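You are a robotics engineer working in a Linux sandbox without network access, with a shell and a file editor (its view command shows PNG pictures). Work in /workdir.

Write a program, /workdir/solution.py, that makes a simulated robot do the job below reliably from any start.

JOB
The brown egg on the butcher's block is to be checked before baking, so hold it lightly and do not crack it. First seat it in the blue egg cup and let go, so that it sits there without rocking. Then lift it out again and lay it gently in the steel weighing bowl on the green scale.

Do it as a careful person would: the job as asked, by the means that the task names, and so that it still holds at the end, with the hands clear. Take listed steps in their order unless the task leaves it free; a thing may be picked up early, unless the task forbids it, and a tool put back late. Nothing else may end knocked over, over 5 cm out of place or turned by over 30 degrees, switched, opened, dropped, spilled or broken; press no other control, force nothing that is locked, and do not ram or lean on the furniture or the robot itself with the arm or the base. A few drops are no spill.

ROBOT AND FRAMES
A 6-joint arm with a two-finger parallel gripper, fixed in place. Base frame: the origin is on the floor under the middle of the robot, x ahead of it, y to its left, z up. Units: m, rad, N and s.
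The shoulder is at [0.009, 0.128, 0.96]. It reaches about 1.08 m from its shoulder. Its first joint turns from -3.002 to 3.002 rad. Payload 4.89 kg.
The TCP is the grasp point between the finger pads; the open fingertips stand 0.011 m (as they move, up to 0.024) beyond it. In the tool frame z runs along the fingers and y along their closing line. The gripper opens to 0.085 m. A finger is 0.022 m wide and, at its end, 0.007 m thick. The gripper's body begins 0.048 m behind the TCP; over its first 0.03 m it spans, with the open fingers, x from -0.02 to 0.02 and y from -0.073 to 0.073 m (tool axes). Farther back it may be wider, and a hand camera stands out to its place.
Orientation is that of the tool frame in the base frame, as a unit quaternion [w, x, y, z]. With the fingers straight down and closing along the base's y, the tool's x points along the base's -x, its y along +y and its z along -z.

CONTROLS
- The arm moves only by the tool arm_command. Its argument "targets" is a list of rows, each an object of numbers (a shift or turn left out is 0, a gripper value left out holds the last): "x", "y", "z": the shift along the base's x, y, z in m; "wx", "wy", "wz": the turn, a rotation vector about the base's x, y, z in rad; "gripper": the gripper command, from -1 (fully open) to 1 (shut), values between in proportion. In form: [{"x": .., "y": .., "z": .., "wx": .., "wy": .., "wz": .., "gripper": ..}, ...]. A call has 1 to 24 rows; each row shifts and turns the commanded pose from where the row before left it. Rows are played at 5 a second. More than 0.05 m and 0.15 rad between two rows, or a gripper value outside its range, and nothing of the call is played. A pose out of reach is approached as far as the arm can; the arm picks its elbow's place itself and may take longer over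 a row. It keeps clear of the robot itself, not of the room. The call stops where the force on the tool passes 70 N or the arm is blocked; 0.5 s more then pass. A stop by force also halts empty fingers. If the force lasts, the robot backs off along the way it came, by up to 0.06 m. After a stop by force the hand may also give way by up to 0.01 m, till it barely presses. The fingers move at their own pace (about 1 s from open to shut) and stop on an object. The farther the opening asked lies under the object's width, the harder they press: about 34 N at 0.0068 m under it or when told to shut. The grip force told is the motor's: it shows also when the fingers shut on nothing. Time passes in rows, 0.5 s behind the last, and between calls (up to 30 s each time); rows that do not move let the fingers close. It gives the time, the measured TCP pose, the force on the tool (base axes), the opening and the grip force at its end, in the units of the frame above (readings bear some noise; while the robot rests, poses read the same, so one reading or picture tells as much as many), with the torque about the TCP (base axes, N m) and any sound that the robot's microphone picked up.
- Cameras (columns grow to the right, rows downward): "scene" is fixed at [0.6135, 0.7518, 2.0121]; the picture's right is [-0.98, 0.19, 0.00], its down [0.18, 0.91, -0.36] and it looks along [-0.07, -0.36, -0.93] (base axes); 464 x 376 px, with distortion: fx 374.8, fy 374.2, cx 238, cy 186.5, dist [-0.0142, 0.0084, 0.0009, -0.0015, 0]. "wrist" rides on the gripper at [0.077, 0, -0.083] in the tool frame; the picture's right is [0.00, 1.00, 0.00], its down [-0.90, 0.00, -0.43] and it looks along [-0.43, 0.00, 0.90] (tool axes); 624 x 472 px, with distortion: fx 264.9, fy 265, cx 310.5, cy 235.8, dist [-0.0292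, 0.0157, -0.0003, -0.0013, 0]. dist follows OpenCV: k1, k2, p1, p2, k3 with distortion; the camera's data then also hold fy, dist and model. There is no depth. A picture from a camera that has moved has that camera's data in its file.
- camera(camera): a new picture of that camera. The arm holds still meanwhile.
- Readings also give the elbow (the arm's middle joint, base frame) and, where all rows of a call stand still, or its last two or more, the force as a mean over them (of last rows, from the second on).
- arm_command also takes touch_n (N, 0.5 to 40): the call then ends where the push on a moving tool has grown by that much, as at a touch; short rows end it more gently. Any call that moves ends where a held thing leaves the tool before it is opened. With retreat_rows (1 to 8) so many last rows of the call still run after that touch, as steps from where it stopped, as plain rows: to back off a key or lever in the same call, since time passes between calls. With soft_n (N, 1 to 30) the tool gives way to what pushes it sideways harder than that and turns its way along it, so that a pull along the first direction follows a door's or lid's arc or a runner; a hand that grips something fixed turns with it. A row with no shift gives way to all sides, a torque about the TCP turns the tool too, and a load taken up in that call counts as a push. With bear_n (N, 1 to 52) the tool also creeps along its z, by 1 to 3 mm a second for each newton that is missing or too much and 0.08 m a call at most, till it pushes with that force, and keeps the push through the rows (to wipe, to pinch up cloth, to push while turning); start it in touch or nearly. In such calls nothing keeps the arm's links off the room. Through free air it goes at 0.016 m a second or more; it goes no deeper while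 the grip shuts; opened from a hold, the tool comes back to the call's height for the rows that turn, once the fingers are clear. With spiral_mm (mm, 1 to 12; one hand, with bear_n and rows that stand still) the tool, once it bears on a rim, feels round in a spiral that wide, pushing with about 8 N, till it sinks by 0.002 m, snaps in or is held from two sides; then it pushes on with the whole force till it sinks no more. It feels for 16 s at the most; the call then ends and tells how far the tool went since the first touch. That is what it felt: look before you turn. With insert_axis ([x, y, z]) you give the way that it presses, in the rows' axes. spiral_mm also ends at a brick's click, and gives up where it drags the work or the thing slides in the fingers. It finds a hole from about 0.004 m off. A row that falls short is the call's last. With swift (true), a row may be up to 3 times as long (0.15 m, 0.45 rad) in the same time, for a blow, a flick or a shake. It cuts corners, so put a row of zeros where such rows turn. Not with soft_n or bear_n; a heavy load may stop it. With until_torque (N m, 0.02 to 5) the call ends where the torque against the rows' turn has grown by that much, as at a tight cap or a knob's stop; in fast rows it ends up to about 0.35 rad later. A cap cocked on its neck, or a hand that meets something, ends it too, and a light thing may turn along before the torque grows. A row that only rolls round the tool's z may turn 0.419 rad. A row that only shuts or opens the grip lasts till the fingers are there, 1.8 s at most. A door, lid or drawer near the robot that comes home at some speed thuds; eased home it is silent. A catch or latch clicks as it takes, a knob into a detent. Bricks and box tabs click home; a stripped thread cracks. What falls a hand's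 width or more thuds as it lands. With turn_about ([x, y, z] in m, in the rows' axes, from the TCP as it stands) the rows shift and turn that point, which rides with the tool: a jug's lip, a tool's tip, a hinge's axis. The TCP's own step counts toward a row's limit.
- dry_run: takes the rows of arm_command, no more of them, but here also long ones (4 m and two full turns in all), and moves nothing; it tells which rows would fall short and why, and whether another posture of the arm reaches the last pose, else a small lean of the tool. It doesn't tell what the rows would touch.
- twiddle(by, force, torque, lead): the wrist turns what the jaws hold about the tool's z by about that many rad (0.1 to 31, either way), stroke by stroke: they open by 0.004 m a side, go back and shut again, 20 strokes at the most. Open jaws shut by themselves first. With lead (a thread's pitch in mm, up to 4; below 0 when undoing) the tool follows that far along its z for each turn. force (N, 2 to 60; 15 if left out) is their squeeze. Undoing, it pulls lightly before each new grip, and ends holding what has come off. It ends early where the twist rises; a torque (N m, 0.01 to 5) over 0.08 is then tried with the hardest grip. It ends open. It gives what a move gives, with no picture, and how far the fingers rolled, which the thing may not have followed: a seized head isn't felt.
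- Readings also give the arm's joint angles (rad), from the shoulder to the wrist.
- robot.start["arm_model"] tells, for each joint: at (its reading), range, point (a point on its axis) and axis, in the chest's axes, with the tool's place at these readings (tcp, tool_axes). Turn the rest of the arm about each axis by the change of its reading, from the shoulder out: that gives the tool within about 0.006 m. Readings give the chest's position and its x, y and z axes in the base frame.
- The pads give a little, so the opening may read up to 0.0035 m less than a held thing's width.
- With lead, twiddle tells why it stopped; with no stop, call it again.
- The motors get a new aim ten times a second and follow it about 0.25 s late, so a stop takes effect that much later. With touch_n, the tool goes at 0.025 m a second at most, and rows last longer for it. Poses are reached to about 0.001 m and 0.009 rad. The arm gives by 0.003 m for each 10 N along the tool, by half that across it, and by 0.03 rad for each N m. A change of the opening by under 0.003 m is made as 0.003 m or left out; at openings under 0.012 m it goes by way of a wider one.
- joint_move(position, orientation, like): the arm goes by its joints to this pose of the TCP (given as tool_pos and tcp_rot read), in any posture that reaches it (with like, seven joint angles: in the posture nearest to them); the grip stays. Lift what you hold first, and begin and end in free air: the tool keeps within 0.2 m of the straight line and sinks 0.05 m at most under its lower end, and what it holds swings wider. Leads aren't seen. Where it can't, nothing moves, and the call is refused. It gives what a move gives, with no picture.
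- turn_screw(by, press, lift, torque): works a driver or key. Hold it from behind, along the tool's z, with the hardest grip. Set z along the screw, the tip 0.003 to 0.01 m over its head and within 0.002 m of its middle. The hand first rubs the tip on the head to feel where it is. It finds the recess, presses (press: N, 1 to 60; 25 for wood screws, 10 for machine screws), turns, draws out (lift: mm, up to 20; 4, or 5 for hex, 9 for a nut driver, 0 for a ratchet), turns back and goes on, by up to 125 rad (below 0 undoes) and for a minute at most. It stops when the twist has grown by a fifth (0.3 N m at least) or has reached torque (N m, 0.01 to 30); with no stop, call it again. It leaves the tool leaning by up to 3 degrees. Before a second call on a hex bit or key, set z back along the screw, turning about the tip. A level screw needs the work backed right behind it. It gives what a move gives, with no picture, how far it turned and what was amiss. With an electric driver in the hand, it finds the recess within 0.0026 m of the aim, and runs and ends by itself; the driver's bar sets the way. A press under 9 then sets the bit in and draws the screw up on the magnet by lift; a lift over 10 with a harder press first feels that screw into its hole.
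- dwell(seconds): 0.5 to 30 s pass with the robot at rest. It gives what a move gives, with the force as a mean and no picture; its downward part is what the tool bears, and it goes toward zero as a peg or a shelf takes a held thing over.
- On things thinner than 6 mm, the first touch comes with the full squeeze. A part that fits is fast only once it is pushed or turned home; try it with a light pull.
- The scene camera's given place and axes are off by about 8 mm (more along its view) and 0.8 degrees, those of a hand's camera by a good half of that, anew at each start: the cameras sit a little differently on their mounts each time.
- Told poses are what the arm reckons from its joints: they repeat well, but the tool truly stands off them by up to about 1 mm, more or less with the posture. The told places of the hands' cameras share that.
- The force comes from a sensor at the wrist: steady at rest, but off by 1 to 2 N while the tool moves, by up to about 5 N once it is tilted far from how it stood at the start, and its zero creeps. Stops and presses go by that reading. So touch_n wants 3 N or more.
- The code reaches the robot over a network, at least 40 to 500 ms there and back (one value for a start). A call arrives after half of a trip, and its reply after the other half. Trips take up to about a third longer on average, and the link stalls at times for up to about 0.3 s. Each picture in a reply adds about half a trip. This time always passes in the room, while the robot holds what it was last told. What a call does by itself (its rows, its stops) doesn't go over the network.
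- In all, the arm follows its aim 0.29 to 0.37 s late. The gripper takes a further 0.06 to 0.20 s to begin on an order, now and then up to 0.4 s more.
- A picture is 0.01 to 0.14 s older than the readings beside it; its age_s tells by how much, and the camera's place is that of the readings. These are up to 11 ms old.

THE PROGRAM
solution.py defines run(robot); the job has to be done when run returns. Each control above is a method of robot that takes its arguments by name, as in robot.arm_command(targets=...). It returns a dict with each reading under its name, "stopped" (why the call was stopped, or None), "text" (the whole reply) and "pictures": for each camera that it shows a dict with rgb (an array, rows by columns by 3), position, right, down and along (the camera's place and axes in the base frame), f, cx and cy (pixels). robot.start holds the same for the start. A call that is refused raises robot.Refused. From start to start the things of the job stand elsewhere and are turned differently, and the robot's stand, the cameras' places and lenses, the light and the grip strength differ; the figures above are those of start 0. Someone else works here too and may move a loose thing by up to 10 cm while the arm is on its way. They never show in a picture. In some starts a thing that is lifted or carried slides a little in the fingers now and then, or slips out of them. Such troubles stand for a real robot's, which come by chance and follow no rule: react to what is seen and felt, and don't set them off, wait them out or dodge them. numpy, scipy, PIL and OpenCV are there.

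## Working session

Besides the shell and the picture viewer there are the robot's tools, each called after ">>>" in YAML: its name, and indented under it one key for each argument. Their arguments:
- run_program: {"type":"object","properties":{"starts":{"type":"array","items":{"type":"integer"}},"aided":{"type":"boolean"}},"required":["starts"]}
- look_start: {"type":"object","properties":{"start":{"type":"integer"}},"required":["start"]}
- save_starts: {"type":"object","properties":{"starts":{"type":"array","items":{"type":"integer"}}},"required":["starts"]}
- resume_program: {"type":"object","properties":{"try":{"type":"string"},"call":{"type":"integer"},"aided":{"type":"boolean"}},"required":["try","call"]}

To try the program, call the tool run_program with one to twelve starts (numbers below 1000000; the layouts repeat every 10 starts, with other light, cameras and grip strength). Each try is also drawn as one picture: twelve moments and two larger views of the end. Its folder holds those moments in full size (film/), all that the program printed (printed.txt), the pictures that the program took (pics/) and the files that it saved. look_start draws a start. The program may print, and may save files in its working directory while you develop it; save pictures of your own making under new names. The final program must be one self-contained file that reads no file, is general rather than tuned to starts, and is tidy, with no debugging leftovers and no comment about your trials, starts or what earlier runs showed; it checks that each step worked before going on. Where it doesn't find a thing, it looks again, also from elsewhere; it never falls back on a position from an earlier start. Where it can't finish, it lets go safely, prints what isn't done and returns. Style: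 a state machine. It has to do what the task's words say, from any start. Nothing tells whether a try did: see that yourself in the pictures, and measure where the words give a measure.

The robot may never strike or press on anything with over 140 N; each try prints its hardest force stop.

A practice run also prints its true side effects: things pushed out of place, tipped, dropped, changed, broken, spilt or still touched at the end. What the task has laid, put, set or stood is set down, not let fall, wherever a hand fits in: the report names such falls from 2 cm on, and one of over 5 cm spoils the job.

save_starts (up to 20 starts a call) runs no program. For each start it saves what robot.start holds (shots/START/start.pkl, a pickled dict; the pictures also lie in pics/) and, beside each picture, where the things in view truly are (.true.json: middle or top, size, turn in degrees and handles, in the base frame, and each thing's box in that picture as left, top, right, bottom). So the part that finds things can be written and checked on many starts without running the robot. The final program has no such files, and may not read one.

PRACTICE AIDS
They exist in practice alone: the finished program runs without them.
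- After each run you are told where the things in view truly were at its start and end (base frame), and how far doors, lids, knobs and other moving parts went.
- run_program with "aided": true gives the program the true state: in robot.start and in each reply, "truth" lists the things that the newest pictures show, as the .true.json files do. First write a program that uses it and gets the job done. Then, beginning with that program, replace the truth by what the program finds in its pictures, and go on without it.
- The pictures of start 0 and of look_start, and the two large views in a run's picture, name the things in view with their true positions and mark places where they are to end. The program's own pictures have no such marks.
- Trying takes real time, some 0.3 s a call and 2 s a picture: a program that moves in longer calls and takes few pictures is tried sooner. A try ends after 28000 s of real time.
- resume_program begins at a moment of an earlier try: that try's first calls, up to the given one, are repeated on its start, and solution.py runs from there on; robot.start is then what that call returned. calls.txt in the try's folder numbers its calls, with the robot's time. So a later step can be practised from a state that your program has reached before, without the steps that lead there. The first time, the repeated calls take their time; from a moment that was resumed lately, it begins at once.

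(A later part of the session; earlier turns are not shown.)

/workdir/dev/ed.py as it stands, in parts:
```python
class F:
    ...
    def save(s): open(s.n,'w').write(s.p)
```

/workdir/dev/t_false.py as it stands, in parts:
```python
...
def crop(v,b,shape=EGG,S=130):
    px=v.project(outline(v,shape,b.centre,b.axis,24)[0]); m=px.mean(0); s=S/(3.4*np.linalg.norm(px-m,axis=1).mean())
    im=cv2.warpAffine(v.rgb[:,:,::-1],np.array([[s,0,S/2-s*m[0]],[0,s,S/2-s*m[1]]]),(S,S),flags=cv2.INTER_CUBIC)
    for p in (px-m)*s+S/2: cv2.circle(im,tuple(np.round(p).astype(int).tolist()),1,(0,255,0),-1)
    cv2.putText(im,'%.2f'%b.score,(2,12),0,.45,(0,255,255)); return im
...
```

>>> run_program:
  starts: [2000,2001,2002,2003,2004,2005,2006,2007,2008,2009]
  aided: false

```text
start 2000: the program ran to its end; ended at 137 s after 84 calls; force stops 0; side effects: none; picture: runs/023_start2000/film.png
truly, at the start (base frame, m): egg middle [0.939, 0.489, 0.948], turned -144.0 degrees; egg cup middle [0.655, 0.414, 0.944], turned 136.0 degrees; scale bowl top [0.425, 0.715, 1.14], turned 98.0 degrees; dark green cloth middle [0.42, 0.438, 0.961], its own corners [[0.483, 0.322, 0.923], [0.527, 0.534, 0.975], [0.378, 0.563, 0.943], [0.32, 0.354, 0.926]], 84% lying open; clear food box lid middle [0.45, 0.485, 0.968], turned 78.0 degrees
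truly, at the end (base frame, m): egg middle [0.433, 0.712, 1.16], turned 169.0 degrees; egg cup middle [0.654, 0.414, 0.944], turned 137.0 degrees; scale bowl top [0.425, 0.715, 1.14], turned 98.0 degrees; egg cup middle [0.85, 0.383, 0.944], turned 90.0 degrees
truly, parts that move: scale needle turns from -80 (shut) to 420 (open) degrees: 0 at the start, 0 to 0 on the way, 0 at the end; group lock lever turns from 0 (shut) to 80 (open) degrees: 0.3 at the start, 0.3 to 0.3 on the way, 0.3 at the end; espresso mode dial turns from 0 (shut) to 120 (open) degrees: 0 at the start, 0 to 0 on the way, 0 at the end; steam valve turns from 0 (shut) to 120 (open) degrees: 0 at the start, 0 to 0 on the way, 0 at the end; espresso machine drip tray slides from 0 (shut) to 90 (open) mm: 0 at the start, 0 to 0 on the way, 0 at the end; processor whisk turns from 0 (shut) to 360 (open) degrees: 0 at the start, 0 to 0 on the way, 0 at the end; food processor dial turns from 0 (shut) to 120 (open) degrees: 0 at the start, 0 to 0 on the way, 0 at the end
Done: the egg sat still in the blue cup and now lies in the weighing bowl.

start 2001: the program ran to its end; ended at 152 s after 81 calls; force stops 0; side effects: none; picture: runs/023_start2001/film.png
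truly, at the start (base frame, m): egg middle [0.602, 0.223, 0.948], turned -107.0 degrees; egg cup middle [0.648, 0.34, 0.944], turned 153.0 degrees; scale bowl top [0.375, 0.715, 1.14], turned 98.0 degrees; steel weighing bowl middle [0.375, 0.715, 1.172], turned 98.0 degrees; dark green cloth middle [0.37, 0.439, 0.961], its own corners [[0.433, 0.322, 0.923], [0.476, 0.534, 0.975], [0.328, 0.564, 0.943], [0.27, 0.354, 0.926]], 84% lying open; scale cradle middle [0.375, 0.715, 1.136], slid to 0.0 (shut -0.003, open 0.018); clear food box lid middle [0.4, 0.485, 0.968], turned 78.0 degrees; clear food box middle [0.4, 0.485, 0.944], turned 78.0 degrees; flapjack middle [0.384, 0.546, 0.937], turned 81.0 degrees
truly, at the end (base frame, m): egg middle [0.382, 0.699, 1.159], turned 62.0 degrees; egg cup middle [0.648, 0.34, 0.944], turned 153.0 degrees; scale bowl top [0.375, 0.715, 1.14], turned 98.0 degrees; egg cup middle [0.741, 0.27, 0.944], turned 90.0 degrees
truly, parts that move: scale cradle slides from -3 (shut) to 18 (open) mm: 0 at the start, 0 to 0 on the way, 0 at the end; group lock lever turns from 0 (shut) to 80 (open) degrees: 0.3 at the start, 0.3 to 0.3 on the way, 0.3 at the end; espresso mode dial turns from 0 (shut) to 120 (open) degrees: 0 at the start, 0 to 0 on the way, 0 at the end; processor whisk turns from 0 (shut) to 360 (open) degrees: 0 at the start, 0 to 0 on the way, 0 at the end; food processor dial turns from 0 (shut) to 120 (open) degrees: 0 at the start, 0 to 0 on the way, 0 at the end
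Done: the egg sat still in the blue cup and now lies in the weighing bowl.

start 2002: the program ran to its end; ended at 133 s after 81 calls; force stops 0; side effects: none; picture: runs/023_start2002/film.png
truly, at the start (base frame, m): egg middle [0.692, 0.492, 0.948], turned -84.0 degrees; egg cup middle [0.574, 0.183, 0.944], turned 39.0 degrees; scale bowl top [0.425, 0.615, 1.14], turned 98.0 degrees
truly, at the end (base frame, m): egg middle [0.42, 0.609, 1.159], turned -33.0 degrees; egg cup middle [0.574, 0.184, 0.944], turned 39.0 degrees; scale bowl top [0.425, 0.615, 1.14], turned 98.0 degrees; egg cup middle [0.81, 0.17, 0.944], turned 90.0 degrees; clear food box lid middle [0.45, 0.385, 0.968], turned 78.0 degrees; dark green cloth middle [0.42, 0.339, 0.961], its own corners [[0.483, 0.222, 0.923], [0.526, 0.434, 0.975], [0.378, 0.464, 0.943], [0.32, 0.254, 0.926]], 84% lying open; flapjack middle [0.477, 0.379, 0.937], turned 81.0 degrees
truly, parts that move: group lock lever turns from 0 (shut) to 80 (open) degrees: 0.3 at the start, 0.3 to 0.3 on the way, 0.3 at the end; espresso mode dial turns from 0 (shut) to 120 (open) degrees: 0 at the start, 0 to 0 on the way, 0 at the end; scale cradle slides from -3 (shut) to 18 (open) mm: 0 at the start, 0 to 0 on the way, 0 at the end; scale needle turns from -80 (shut) to 420 (open) degrees: 0 at the start, 0 to 0 on the way, 0 at the end; processor whisk turns from 0 (shut) to 360 (open) degrees: 0 at the start, 0 to 0 on the way, 0 at the end; espresso machine drip tray slides from 0 (shut) to 90 (open) mm: 0 at the start, 0 to 0 on the way, 0 at the end; food processor dial turns from 0 (shut) to 120 (open) degrees: 0 at the start, 0 to 0 on the way, 0 at the end
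Done: the egg sat still in the blue cup and now lies in the weighing bowl.

start 2003: the program ran to its end; ended at 134 s after 80 calls; force stops 0; side effects: none; picture: runs/023_start2003/film.png
truly, at the start (base frame, m): egg middle [0.759, 0.323, 0.948], turned -155.0 degrees; egg cup middle [0.684, 0.419, 0.944], turned 78.0 degrees; scale bowl top [0.475, 0.715, 1.14], turned 98.0 degrees; dark green cloth middle [0.47, 0.439, 0.961], its own corners [[0.533, 0.322, 0.923], [0.576, 0.534, 0.975], [0.428, 0.564, 0.943], [0.37, 0.354, 0.926]], 84% lying open; clear food box lid middle [0.5, 0.485, 0.968], turned 78.0 degrees; clear food box middle [0.5, 0.485, 0.944], turned 78.0 degrees
truly, at the end (base frame, m): egg middle [0.479, 0.709, 1.16], turned 160.0 degrees; egg cup middle [0.683, 0.419, 0.944], turned 77.0 degrees; scale bowl top [0.475, 0.715, 1.14], turned 98.0 degrees; egg cup middle [0.9, 0.219, 0.944], turned 90.0 degrees; flapjack middle [0.516, 0.425, 0.937], turned 75.0 degrees
truly, parts that move: espresso mode dial turns from 0 (shut) to 120 (open) degrees: 0 at the start, 0 to 0 on the way, 0 at the end; group lock lever turns from 0 (shut) to 80 (open) degrees: 0.3 at the start, 0.3 to 0.3 on the way, 0.3 at the end; espresso machine drip tray slides from 0 (shut) to 90 (open) mm: 0 at the start, 0 to 0 on the way, 0 at the end; processor whisk turns from 0 (shut) to 360 (open) degrees: 0 at the start, 0 to 0 on the way, 0 at the end
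Done: the egg sat still in the blue cup and now lies in the weighing bowl.

start 2004: the program ran to its end; ended at 133 s after 80 calls; force stops 0; side effects: none; picture: runs/023_start2004/film.png
truly, at the start (base frame, m): egg middle [0.696, 0.301, 0.948], turned -15.0 degrees; egg cup middle [0.745, 0.421, 0.944], turned 82.0 degrees; scale bowl top [0.475, 0.665, 1.14], turned 98.0 degrees; dark green cloth middle [0.47, 0.388, 0.961], its own corners [[0.533, 0.272, 0.923], [0.577, 0.484, 0.975], [0.428, 0.513, 0.943], [0.37, 0.304, 0.926]], 84% lying open; clear food box lid middle [0.5, 0.435, 0.968], turned 78.0 degrees; steel weighing bowl middle [0.475, 0.665, 1.172], turned 98.0 degrees
truly, at the end (base frame, m): egg middle [0.472, 0.663, 1.159], turned -63.0 degrees; egg cup middle [0.744, 0.421, 0.944], turned 81.0 degrees; scale bowl top [0.475, 0.665, 1.14], turned 98.0 degrees; dark green cloth middle [0.47, 0.388, 0.961], its own corners [[0.533, 0.272, 0.923], [0.577, 0.484, 0.975], [0.428, 0.513, 0.943], [0.37, 0.304, 0.926]], 84% lying open; clear food box lid middle [0.5, 0.435, 0.968], turned 78.0 degrees
truly, parts that move: scale cradle slides from -3 (shut) to 18 (open) mm: 0 at the start, 0 to 0 on the way, 0 at the end; group lock lever turns from 0 (shut) to 80 (open) degrees: 0.3 at the start, 0.3 to 0.3 on the way, 0.3 at the end; espresso mode dial turns from 0 (shut) to 120 (open) degrees: 0 at the start, 0 to 0 on the way, 0 at the end; espresso machine drip tray slides from 0 (shut) to 90 (open) mm: 0 at the start, 0 to 0 on the way, 0 at the end; processor whisk turns from 0 (shut) to 360 (open) degrees: 0 at the start, 0 to 0 on the way, 0 at the end; food processor dial turns from 0 (shut) to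 120 (open) degrees: 0 at the start, 0 to 0 on the way, 0 at the end
Done: the egg sat still in the blue cup and now lies in the weighing bowl.

start 2005: the program ran to its end; ended at 153 s after 83 calls; force stops 0; side effects: none; picture: runs/023_start2005/film.png
truly, at the start (base frame, m): egg middle [0.88, 0.326, 0.948], turned 124.0 degrees; egg cup middle [0.971, 0.086, 0.944], turned 76.0 degrees; scale bowl top [0.475, 0.665, 1.14], turned 98.0 degrees
truly, at the end (base frame, m): egg middle [0.479, 0.652, 1.16], turned 145.0 degrees; egg cup middle [0.97, 0.086, 0.944], turned 76.0 degrees; scale bowl top [0.475, 0.665, 1.14], turned 98.0 degrees; dark green cloth middle [0.47, 0.389, 0.961], its own corners [[0.533, 0.272, 0.923], [0.576, 0.484, 0.975], [0.428, 0.514, 0.943], [0.37, 0.304, 0.926]], 84% lying open; clear food box lid middle [0.5, 0.435, 0.968], turned 78.0 degrees
truly, parts that move: group lock lever turns from 0 (shut) to 80 (open) degrees: 0.3 at the start, 0.3 to 0.3 on the way, 0.3 at the end; espresso mode dial turns from 0 (shut) to 120 (open) degrees: 0 at the start, 0 to 0 on the way, 0 at the end; processor whisk turns from 0 (shut) to 360 (open) degrees: 0 at the start, 0 to 0 on the way, 0 at the end; food processor dial turns from 0 (shut) to 120 (open) degrees: 0 at the start, 0 to 0 on the way, 0 at the end
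Done: the egg sat still in the blue cup and now lies in the weighing bowl.

start 2006: the program ran to its end; ended at 134 s after 83 calls; force stops 0; side effects: none; picture: runs/023_start2006/film.png
truly, at the start (base frame, m): egg middle [0.741, 0.29, 0.948], turned -38.0 degrees; egg cup middle [0.549, 0.013, 0.944], turned 62.0 degrees; scale bowl top [0.475, 0.665, 1.14], turned 98.0 degrees; dark green cloth middle [0.47, 0.389, 0.961], its own corners [[0.533, 0.272, 0.923], [0.576, 0.484, 0.975], [0.428, 0.514, 0.943], [0.37, 0.304, 0.926]], 84% lying open
truly, at the end (base frame, m): egg middle [0.489, 0.662, 1.16], turned 2.0 degrees; egg cup middle [0.549, 0.013, 0.944], turned 62.0 degrees; scale bowl top [0.475, 0.665, 1.14], turned 98.0 degrees; dark green cloth middle [0.47, 0.389, 0.961], its own corners [[0.533, 0.272, 0.923], [0.576, 0.484, 0.975], [0.428, 0.514, 0.943], [0.37, 0.304, 0.926]], 84% lying open; clear food box lid middle [0.5, 0.435, 0.968], turned 78.0 degrees; egg cup middle [0.9, 0.095, 0.944], turned 90.0 degrees
truly, parts that move: group lock lever turns from 0 (shut) to 80 (open) degrees: 0.3 at the start, 0.3 to 0.3 on the way, 0.3 at the end; processor whisk turns from 0 (shut) to 360 (open) degrees: 0 at the start, 0 to 0 on the way, 0 at the end; espresso mode dial turns from 0 (shut) to 120 (open) degrees: 0 at the start, 0 to 0 on the way, 0 at the end
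Done: the egg sat still in the blue cup and now lies in the weighing bowl.

start 2007: the program ran to its end; ended at 153 s after 89 calls; force stops 0; side effects: none; picture: runs/023_start2007/film.png
truly, at the start (base frame, m): egg middle [0.646, 0.295, 0.948], turned 112.0 degrees; egg cup middle [0.931, 0.205, 0.944], turned -126.0 degrees; scale bowl top [0.475, 0.665, 1.14], turned 98.0 degrees; dark green cloth middle [0.47, 0.388, 0.961], its own corners [[0.533, 0.272, 0.923], [0.577, 0.484, 0.975], [0.428, 0.513, 0.943], [0.37, 0.304, 0.926]], 84% lying open; clear food box lid middle [0.5, 0.435, 0.968], turned 78.0 degrees
truly, at the end (base frame, m): egg middle [0.468, 0.654, 1.159], turned 6.0 degrees; egg cup middle [0.931, 0.205, 0.944], turned -125.0 degrees; scale bowl top [0.475, 0.665, 1.14], turned 98.0 degrees; dark green cloth middle [0.47, 0.388, 0.961], its own corners [[0.533, 0.272, 0.923], [0.577, 0.484, 0.975], [0.428, 0.513, 0.943], [0.37, 0.304, 0.926]], 84% lying open; clear food box lid middle [0.5, 0.435, 0.968], turned 78.0 degrees
truly, parts that move: scale cradle slides from -3 (shut) to 18 (open) mm: 0 at the start, 0 to 0 on the way, 0 at the end; group lock lever turns from 0 (shut) to 80 (open) degrees: 0.3 at the start, 0.3 to 0.3 on the way, 0.3 at the end; processor whisk turns from 0 (shut) to 360 (open) degrees: 0 at the start, 0 to 0 on the way, 0 at the end; food processor dial turns from 0 (shut) to 120 (open) degrees: 0 at the start, 0 to 0 on the way, 0 at the end; espresso mode dial turns from 0 (shut) to 120 (open) degrees: 0 at the start, 0 to 0 on the way, 0 at the end
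Done: the egg sat still in the blue cup and now lies in the weighing bowl.

start 2008: the program ran to its end; ended at 140 s after 83 calls; force stops 0; side effects: none; picture: runs/023_start2008/film.png
truly, at the start (base frame, m): egg middle [0.861, 0.406, 0.948], turned 80.0 degrees; egg cup middle [0.622, 0.302, 0.944], turned 149.0 degrees; scale bowl top [0.425, 0.665, 1.14], turned 98.0 degrees; dark green cloth middle [0.42, 0.389, 0.961], its own corners [[0.483, 0.272, 0.923], [0.526, 0.484, 0.975], [0.378, 0.514, 0.943], [0.32, 0.304, 0.926]], 84% lying open; clear food box lid middle [0.45, 0.435, 0.968], turned 78.0 degrees
truly, at the end (base frame, m): egg middle [0.425, 0.655, 1.159], turned -163.0 degrees; egg cup middle [0.62, 0.303, 0.944], turned 146.0 degrees; scale bowl top [0.425, 0.665, 1.14], turned 98.0 degrees; egg cup middle [0.85, 0.156, 0.944], turned 90.0 degrees; flapjack middle [0.466, 0.375, 0.937], turned 75.0 degrees
truly, parts that move: scale needle turns from -80 (shut) to 420 (open) degrees: 0 at the start, 0 to 0 on the way, 0 at the end; group lock lever turns from 0 (shut) to 80 (open) degrees: 0.3 at the start, 0.3 to 0.3 on the way, 0.3 at the end; espresso mode dial turns from 0 (shut) to 120 (open) degrees: 0 at the start, 0 to 0 on the way, 0 at the end; espresso machine drip tray slides from 0 (shut) to 90 (open) mm: 0 at the start, 0 to 0 on the way, 0 at the end; steam valve turns from 0 (shut) to 120 (open) degrees: 0 at the start, 0 to 0 on the way, 0 at the end; processor whisk turns from 0 (shut) to 360 (open) degrees: 0 at the start, 0 to 0 on the way, 0 at the end; food processor dial turns from 0 (shut) to 120 (open) degrees: 0 at the start, 0 to 0 on the way, 0 at the end
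Done: the egg sat still in the blue cup and now lies in the weighing bowl.

start 2009: the program ran to its end; ended at 146 s after 83 calls; force stops 0; side effects: none; picture: runs/023_start2009/film.png
truly, at the start (base frame, m): egg middle [0.783, 0.471, 0.948], turned -25.0 degrees; egg cup middle [0.713, 0.094, 0.944], turned 31.0 degrees; scale bowl top [0.425, 0.665, 1.14], turned 98.0 degrees; dark green cloth middle [0.42, 0.389, 0.961], its own corners [[0.483, 0.272, 0.923], [0.526, 0.484, 0.975], [0.378, 0.514, 0.943], [0.32, 0.304, 0.926]], 84% lying open; clear food box lid middle [0.45, 0.435, 0.968], turned 78.0 degrees; steel weighing bowl middle [0.425, 0.665, 1.172], turned 98.0 degrees
truly, at the end (base frame, m): egg middle [0.429, 0.655, 1.159], turned -11.0 degrees; egg cup middle [0.712, 0.095, 0.944], turned 31.0 degrees; scale bowl top [0.425, 0.665, 1.14], turned 98.0 degrees; egg cup middle [0.734, 0.22, 0.944], turned 90.0 degrees; flapjack middle [0.466, 0.375, 0.937], turned 75.0 degrees
truly, parts that move: scale needle turns from -80 (shut) to 420 (open) degrees: 0 at the start, 0 to 0 on the way, 0 at the end; group lock lever turns from 0 (shut) to 80 (open) degrees: 0.3 at the start, 0.3 to 0.3 on the way, 0.3 at the end; espresso mode dial turns from 0 (shut) to 120 (open) degrees: 0 at the start, 0 to 0 on the way, 0 at the end; espresso machine drip tray slides from 0 (shut) to 90 (open) mm: 0 at the start, 0 to 0 on the way, 0 at the end; steam valve turns from 0 (shut) to 120 (open) degrees: 0 at the start, 0 to 0 on the way, 0 at the end; processor whisk turns from 0 (shut) to 360 (open) degrees: 0 at the start, 0 to 0 on the way, 0 at the end
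Done: the egg sat still in the blue cup and now lies in the weighing bowl.
```

View /workdir/runs/023_start2005/film.png

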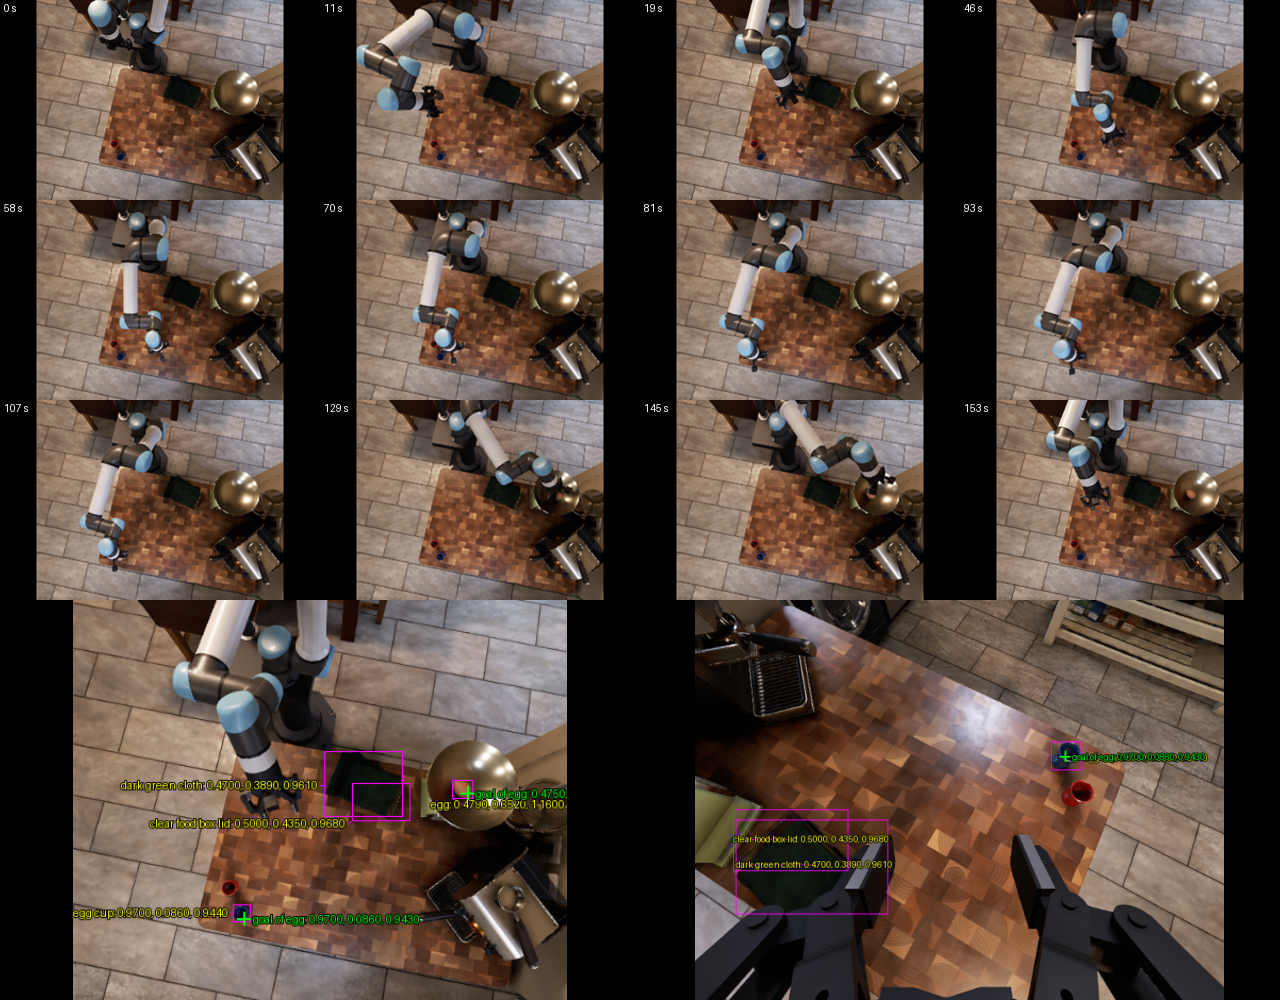

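```bash
cd /workdir; ls runs/023_start2000 runs/023_start2000/pics runs/023_start2000/film; cat runs/023_start2000/calls.txt | cut -c1-170; for d in runs/023_*; do echo $d; cat $d/printed.txt; done
```

```text
runs/023_start2000:
calls.txt
film
film.png
pics
printed.txt
solution.py

runs/023_start2000/film:
00_0s.png
01_14s.png
02_30s.png
03_49s.png
04_61s.png
05_73s.png
06_78s.png
07_88s.png
08_100s.png
09_114s.png
10_129s.png
11_137s.png

runs/023_start2000/pics:
000_scene.json
000_scene.png
000_wrist.json
000_wrist.png
004_wrist.json
004_wrist.png
009_wrist.json
009_wrist.png
012_wrist.json
012_wrist.png
014_wrist.json
014_wrist.png
015_scene.json
015_scene.png
018_wrist.json
018_wrist.png
022_wrist.json
022_wrist.png
025_wrist.json
025_wrist.png
029_wrist.json
029_wrist.png
034_wrist.json
034_wrist.png
045_wrist.json
045_wrist.png
049_wrist.json
049_wrist.png
059_wrist.json
059_wrist.png
062_wrist.json
062_wrist.png
066_wrist.json
066_wrist.png
070_wrist.json
070_wrist.png
085_wrist.json
085_wrist.png
096_wrist.json
096_wrist.png
099_wrist.json
099_wrist.png
1 0.9 s arm_command
2 1.9 s arm_command
3 4.6 s arm_command
4 4.7 s camera
5 5.8 s arm_command
6 9.2 s arm_command
7 10.7 s arm_command
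8 10.8 s camera
9 14.5 s arm_command
10 14.6 s camera
11 16.5 s arm_command
12 16.6 s camera
13 17.6 s camera
14 19.6 s arm_command
15 22.5 s arm_command
16 22.6 s camera
17 29.6 s arm_command
18 32.5 s arm_command
19 32.6 s camera
20 43.2 s arm_command
21 43.2 s camera
22 47.1 s arm_command
23 49.2 s arm_command
24 49.3 s camera
25 51.2 s arm_command
26 52.3 s arm_command
27 55.2 s arm_command
28 55.3 s camera
29 56.4 s arm_command
30 57.5 s arm_command
31 58.9 s arm_command
32 60.6 s arm_command
33 62.0 s arm_command
34 63.5 s arm_command
35 65.6 s arm_command
36 67.4 s arm_command
37 67.5 s camera
38 69.1 s arm_command
39 70.6 s arm_command
40 71.6 s arm_command
41 71.7 s camera
42 72.8 s arm_command
43 73.9 s arm_command
44 75.8 s arm_command
45 78.0 s arm_command
46 79.8 s arm_command
47 81.1 s arm_command
48 82.9 s arm_command
49 83.0 s camera
50 85.2 s dwell
51 85.2 s camera
52 86.4 s arm_command
53 88.4 s arm_command
54 88.5 s camera
55 89.6 s arm_command
56 90.7 s arm_command
57 93.3 s arm_command
58 93.4 s camera
59 94.5 s arm_command
60 95.6 s arm_command
61 97.1 s arm_command
62 99.2 s arm_command
63 100.3 s arm_command
64 101.9 s arm_command
65 103.6 s arm_command
66 105.3 s arm_command
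67 106.9 s arm_command
68 108.6 s arm_command
69 110.0 s arm_command
70 110.1 s camera
71 112.1 s arm_command
72 114.2 s arm_command
73 115.8 s arm_command
74 118.5 s arm_command
75 120.4 s arm_command
76 121.9 s arm_command
77 124.3 s arm_command
78 126.4 s dwell
79 126.5 s camera
80 129.2 s dwell
81 129.3 s camera
82 133.6 s arm_command
83 134.7 s arm_command
84 137.0 s arm_command
runs/023_start2000
Done: the egg sat still in the blue cup and now lies in the weighing bowl.
runs/023_start2001
Done: the egg sat still in the blue cup and now lies in the weighing bowl.
runs/023_start2002
Done: the egg sat still in the blue cup and now lies in the weighing bowl.
runs/023_start2003
Done: the egg sat still in the blue cup and now lies in the weighing bowl.
runs/023_start2004
Done: the egg sat still in the blue cup and now lies in the weighing bowl.
runs/023_start2005
Done: the egg sat still in the blue cup and now lies in the weighing bowl.
runs/023_start2006
Done: the egg sat still in the blue cup and now lies in the weighing bowl.
runs/023_start2007
Done: the egg sat still in the blue cup and now lies in the weighing bowl.
runs/023_start2008
Done: the egg sat still in the blue cup and now lies in the weighing bowl.
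runs/023_start2009
Done: the egg sat still in the blue cup and now lies in the weighing bowl.
```

```bash
cd /workdir; cat > dev/sheet.py <<'EOF'
import sys, glob, os
from PIL import Image, ImageDraw
run = sys.argv[1]
dirs = sorted(glob.glob(f'runs/{run}_*'))
W, H = 300, 227
for part in range(0, len(dirs), 5):
    ds = dirs[part:part+5]
    sheet = Image.new('RGB', (W*4, H*len(ds)))
    for r, d in enumerate(ds):
        calls = [l.split() for l in open(d + '/calls.txt')]
        cams = [i for i, c in enumerate(calls) if c[3] == 'camera']
        pics = sorted(p for p in glob.glob(d + '/pics/*.png') if not os.path.basename(p).startswith('000'))
        assert len(cams) == len(pics), (d, len(cams), len(pics))
        first_dwell = next(i for i, c in enumerate(calls) if c[3] == 'dwell')
        k = cams.index(first_dwell + 1)
        picks = [k - 1, k, len(pics) - 2, len(pics) - 1]
        for c, j in enumerate(picks):
            im = Image.open(pics[j]).convert('RGB')
            box = (152, 110, 472, 352) if c < 2 else (92, 90, 532, 423)
            im = im.crop(box).resize((W, H), Image.LANCZOS)
            ImageDraw.Draw(im).text((4, 4), f"{d.split('start')[-1]} t={calls[cams[j]][1]}s", fill=(255, 255, 0))
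            sheet.paste(im, (c*W, r*H))
    sheet.save(f'dev/sheet_{run}_{part//5}.png')
EOF
python3 dev/sheet.py 023; ls dev/sheet_023*; for d in runs/023_*; do cmp $d/solution.py solution.py; done
```

```text
dev/sheet_023_0.png
dev/sheet_023_1.png
```

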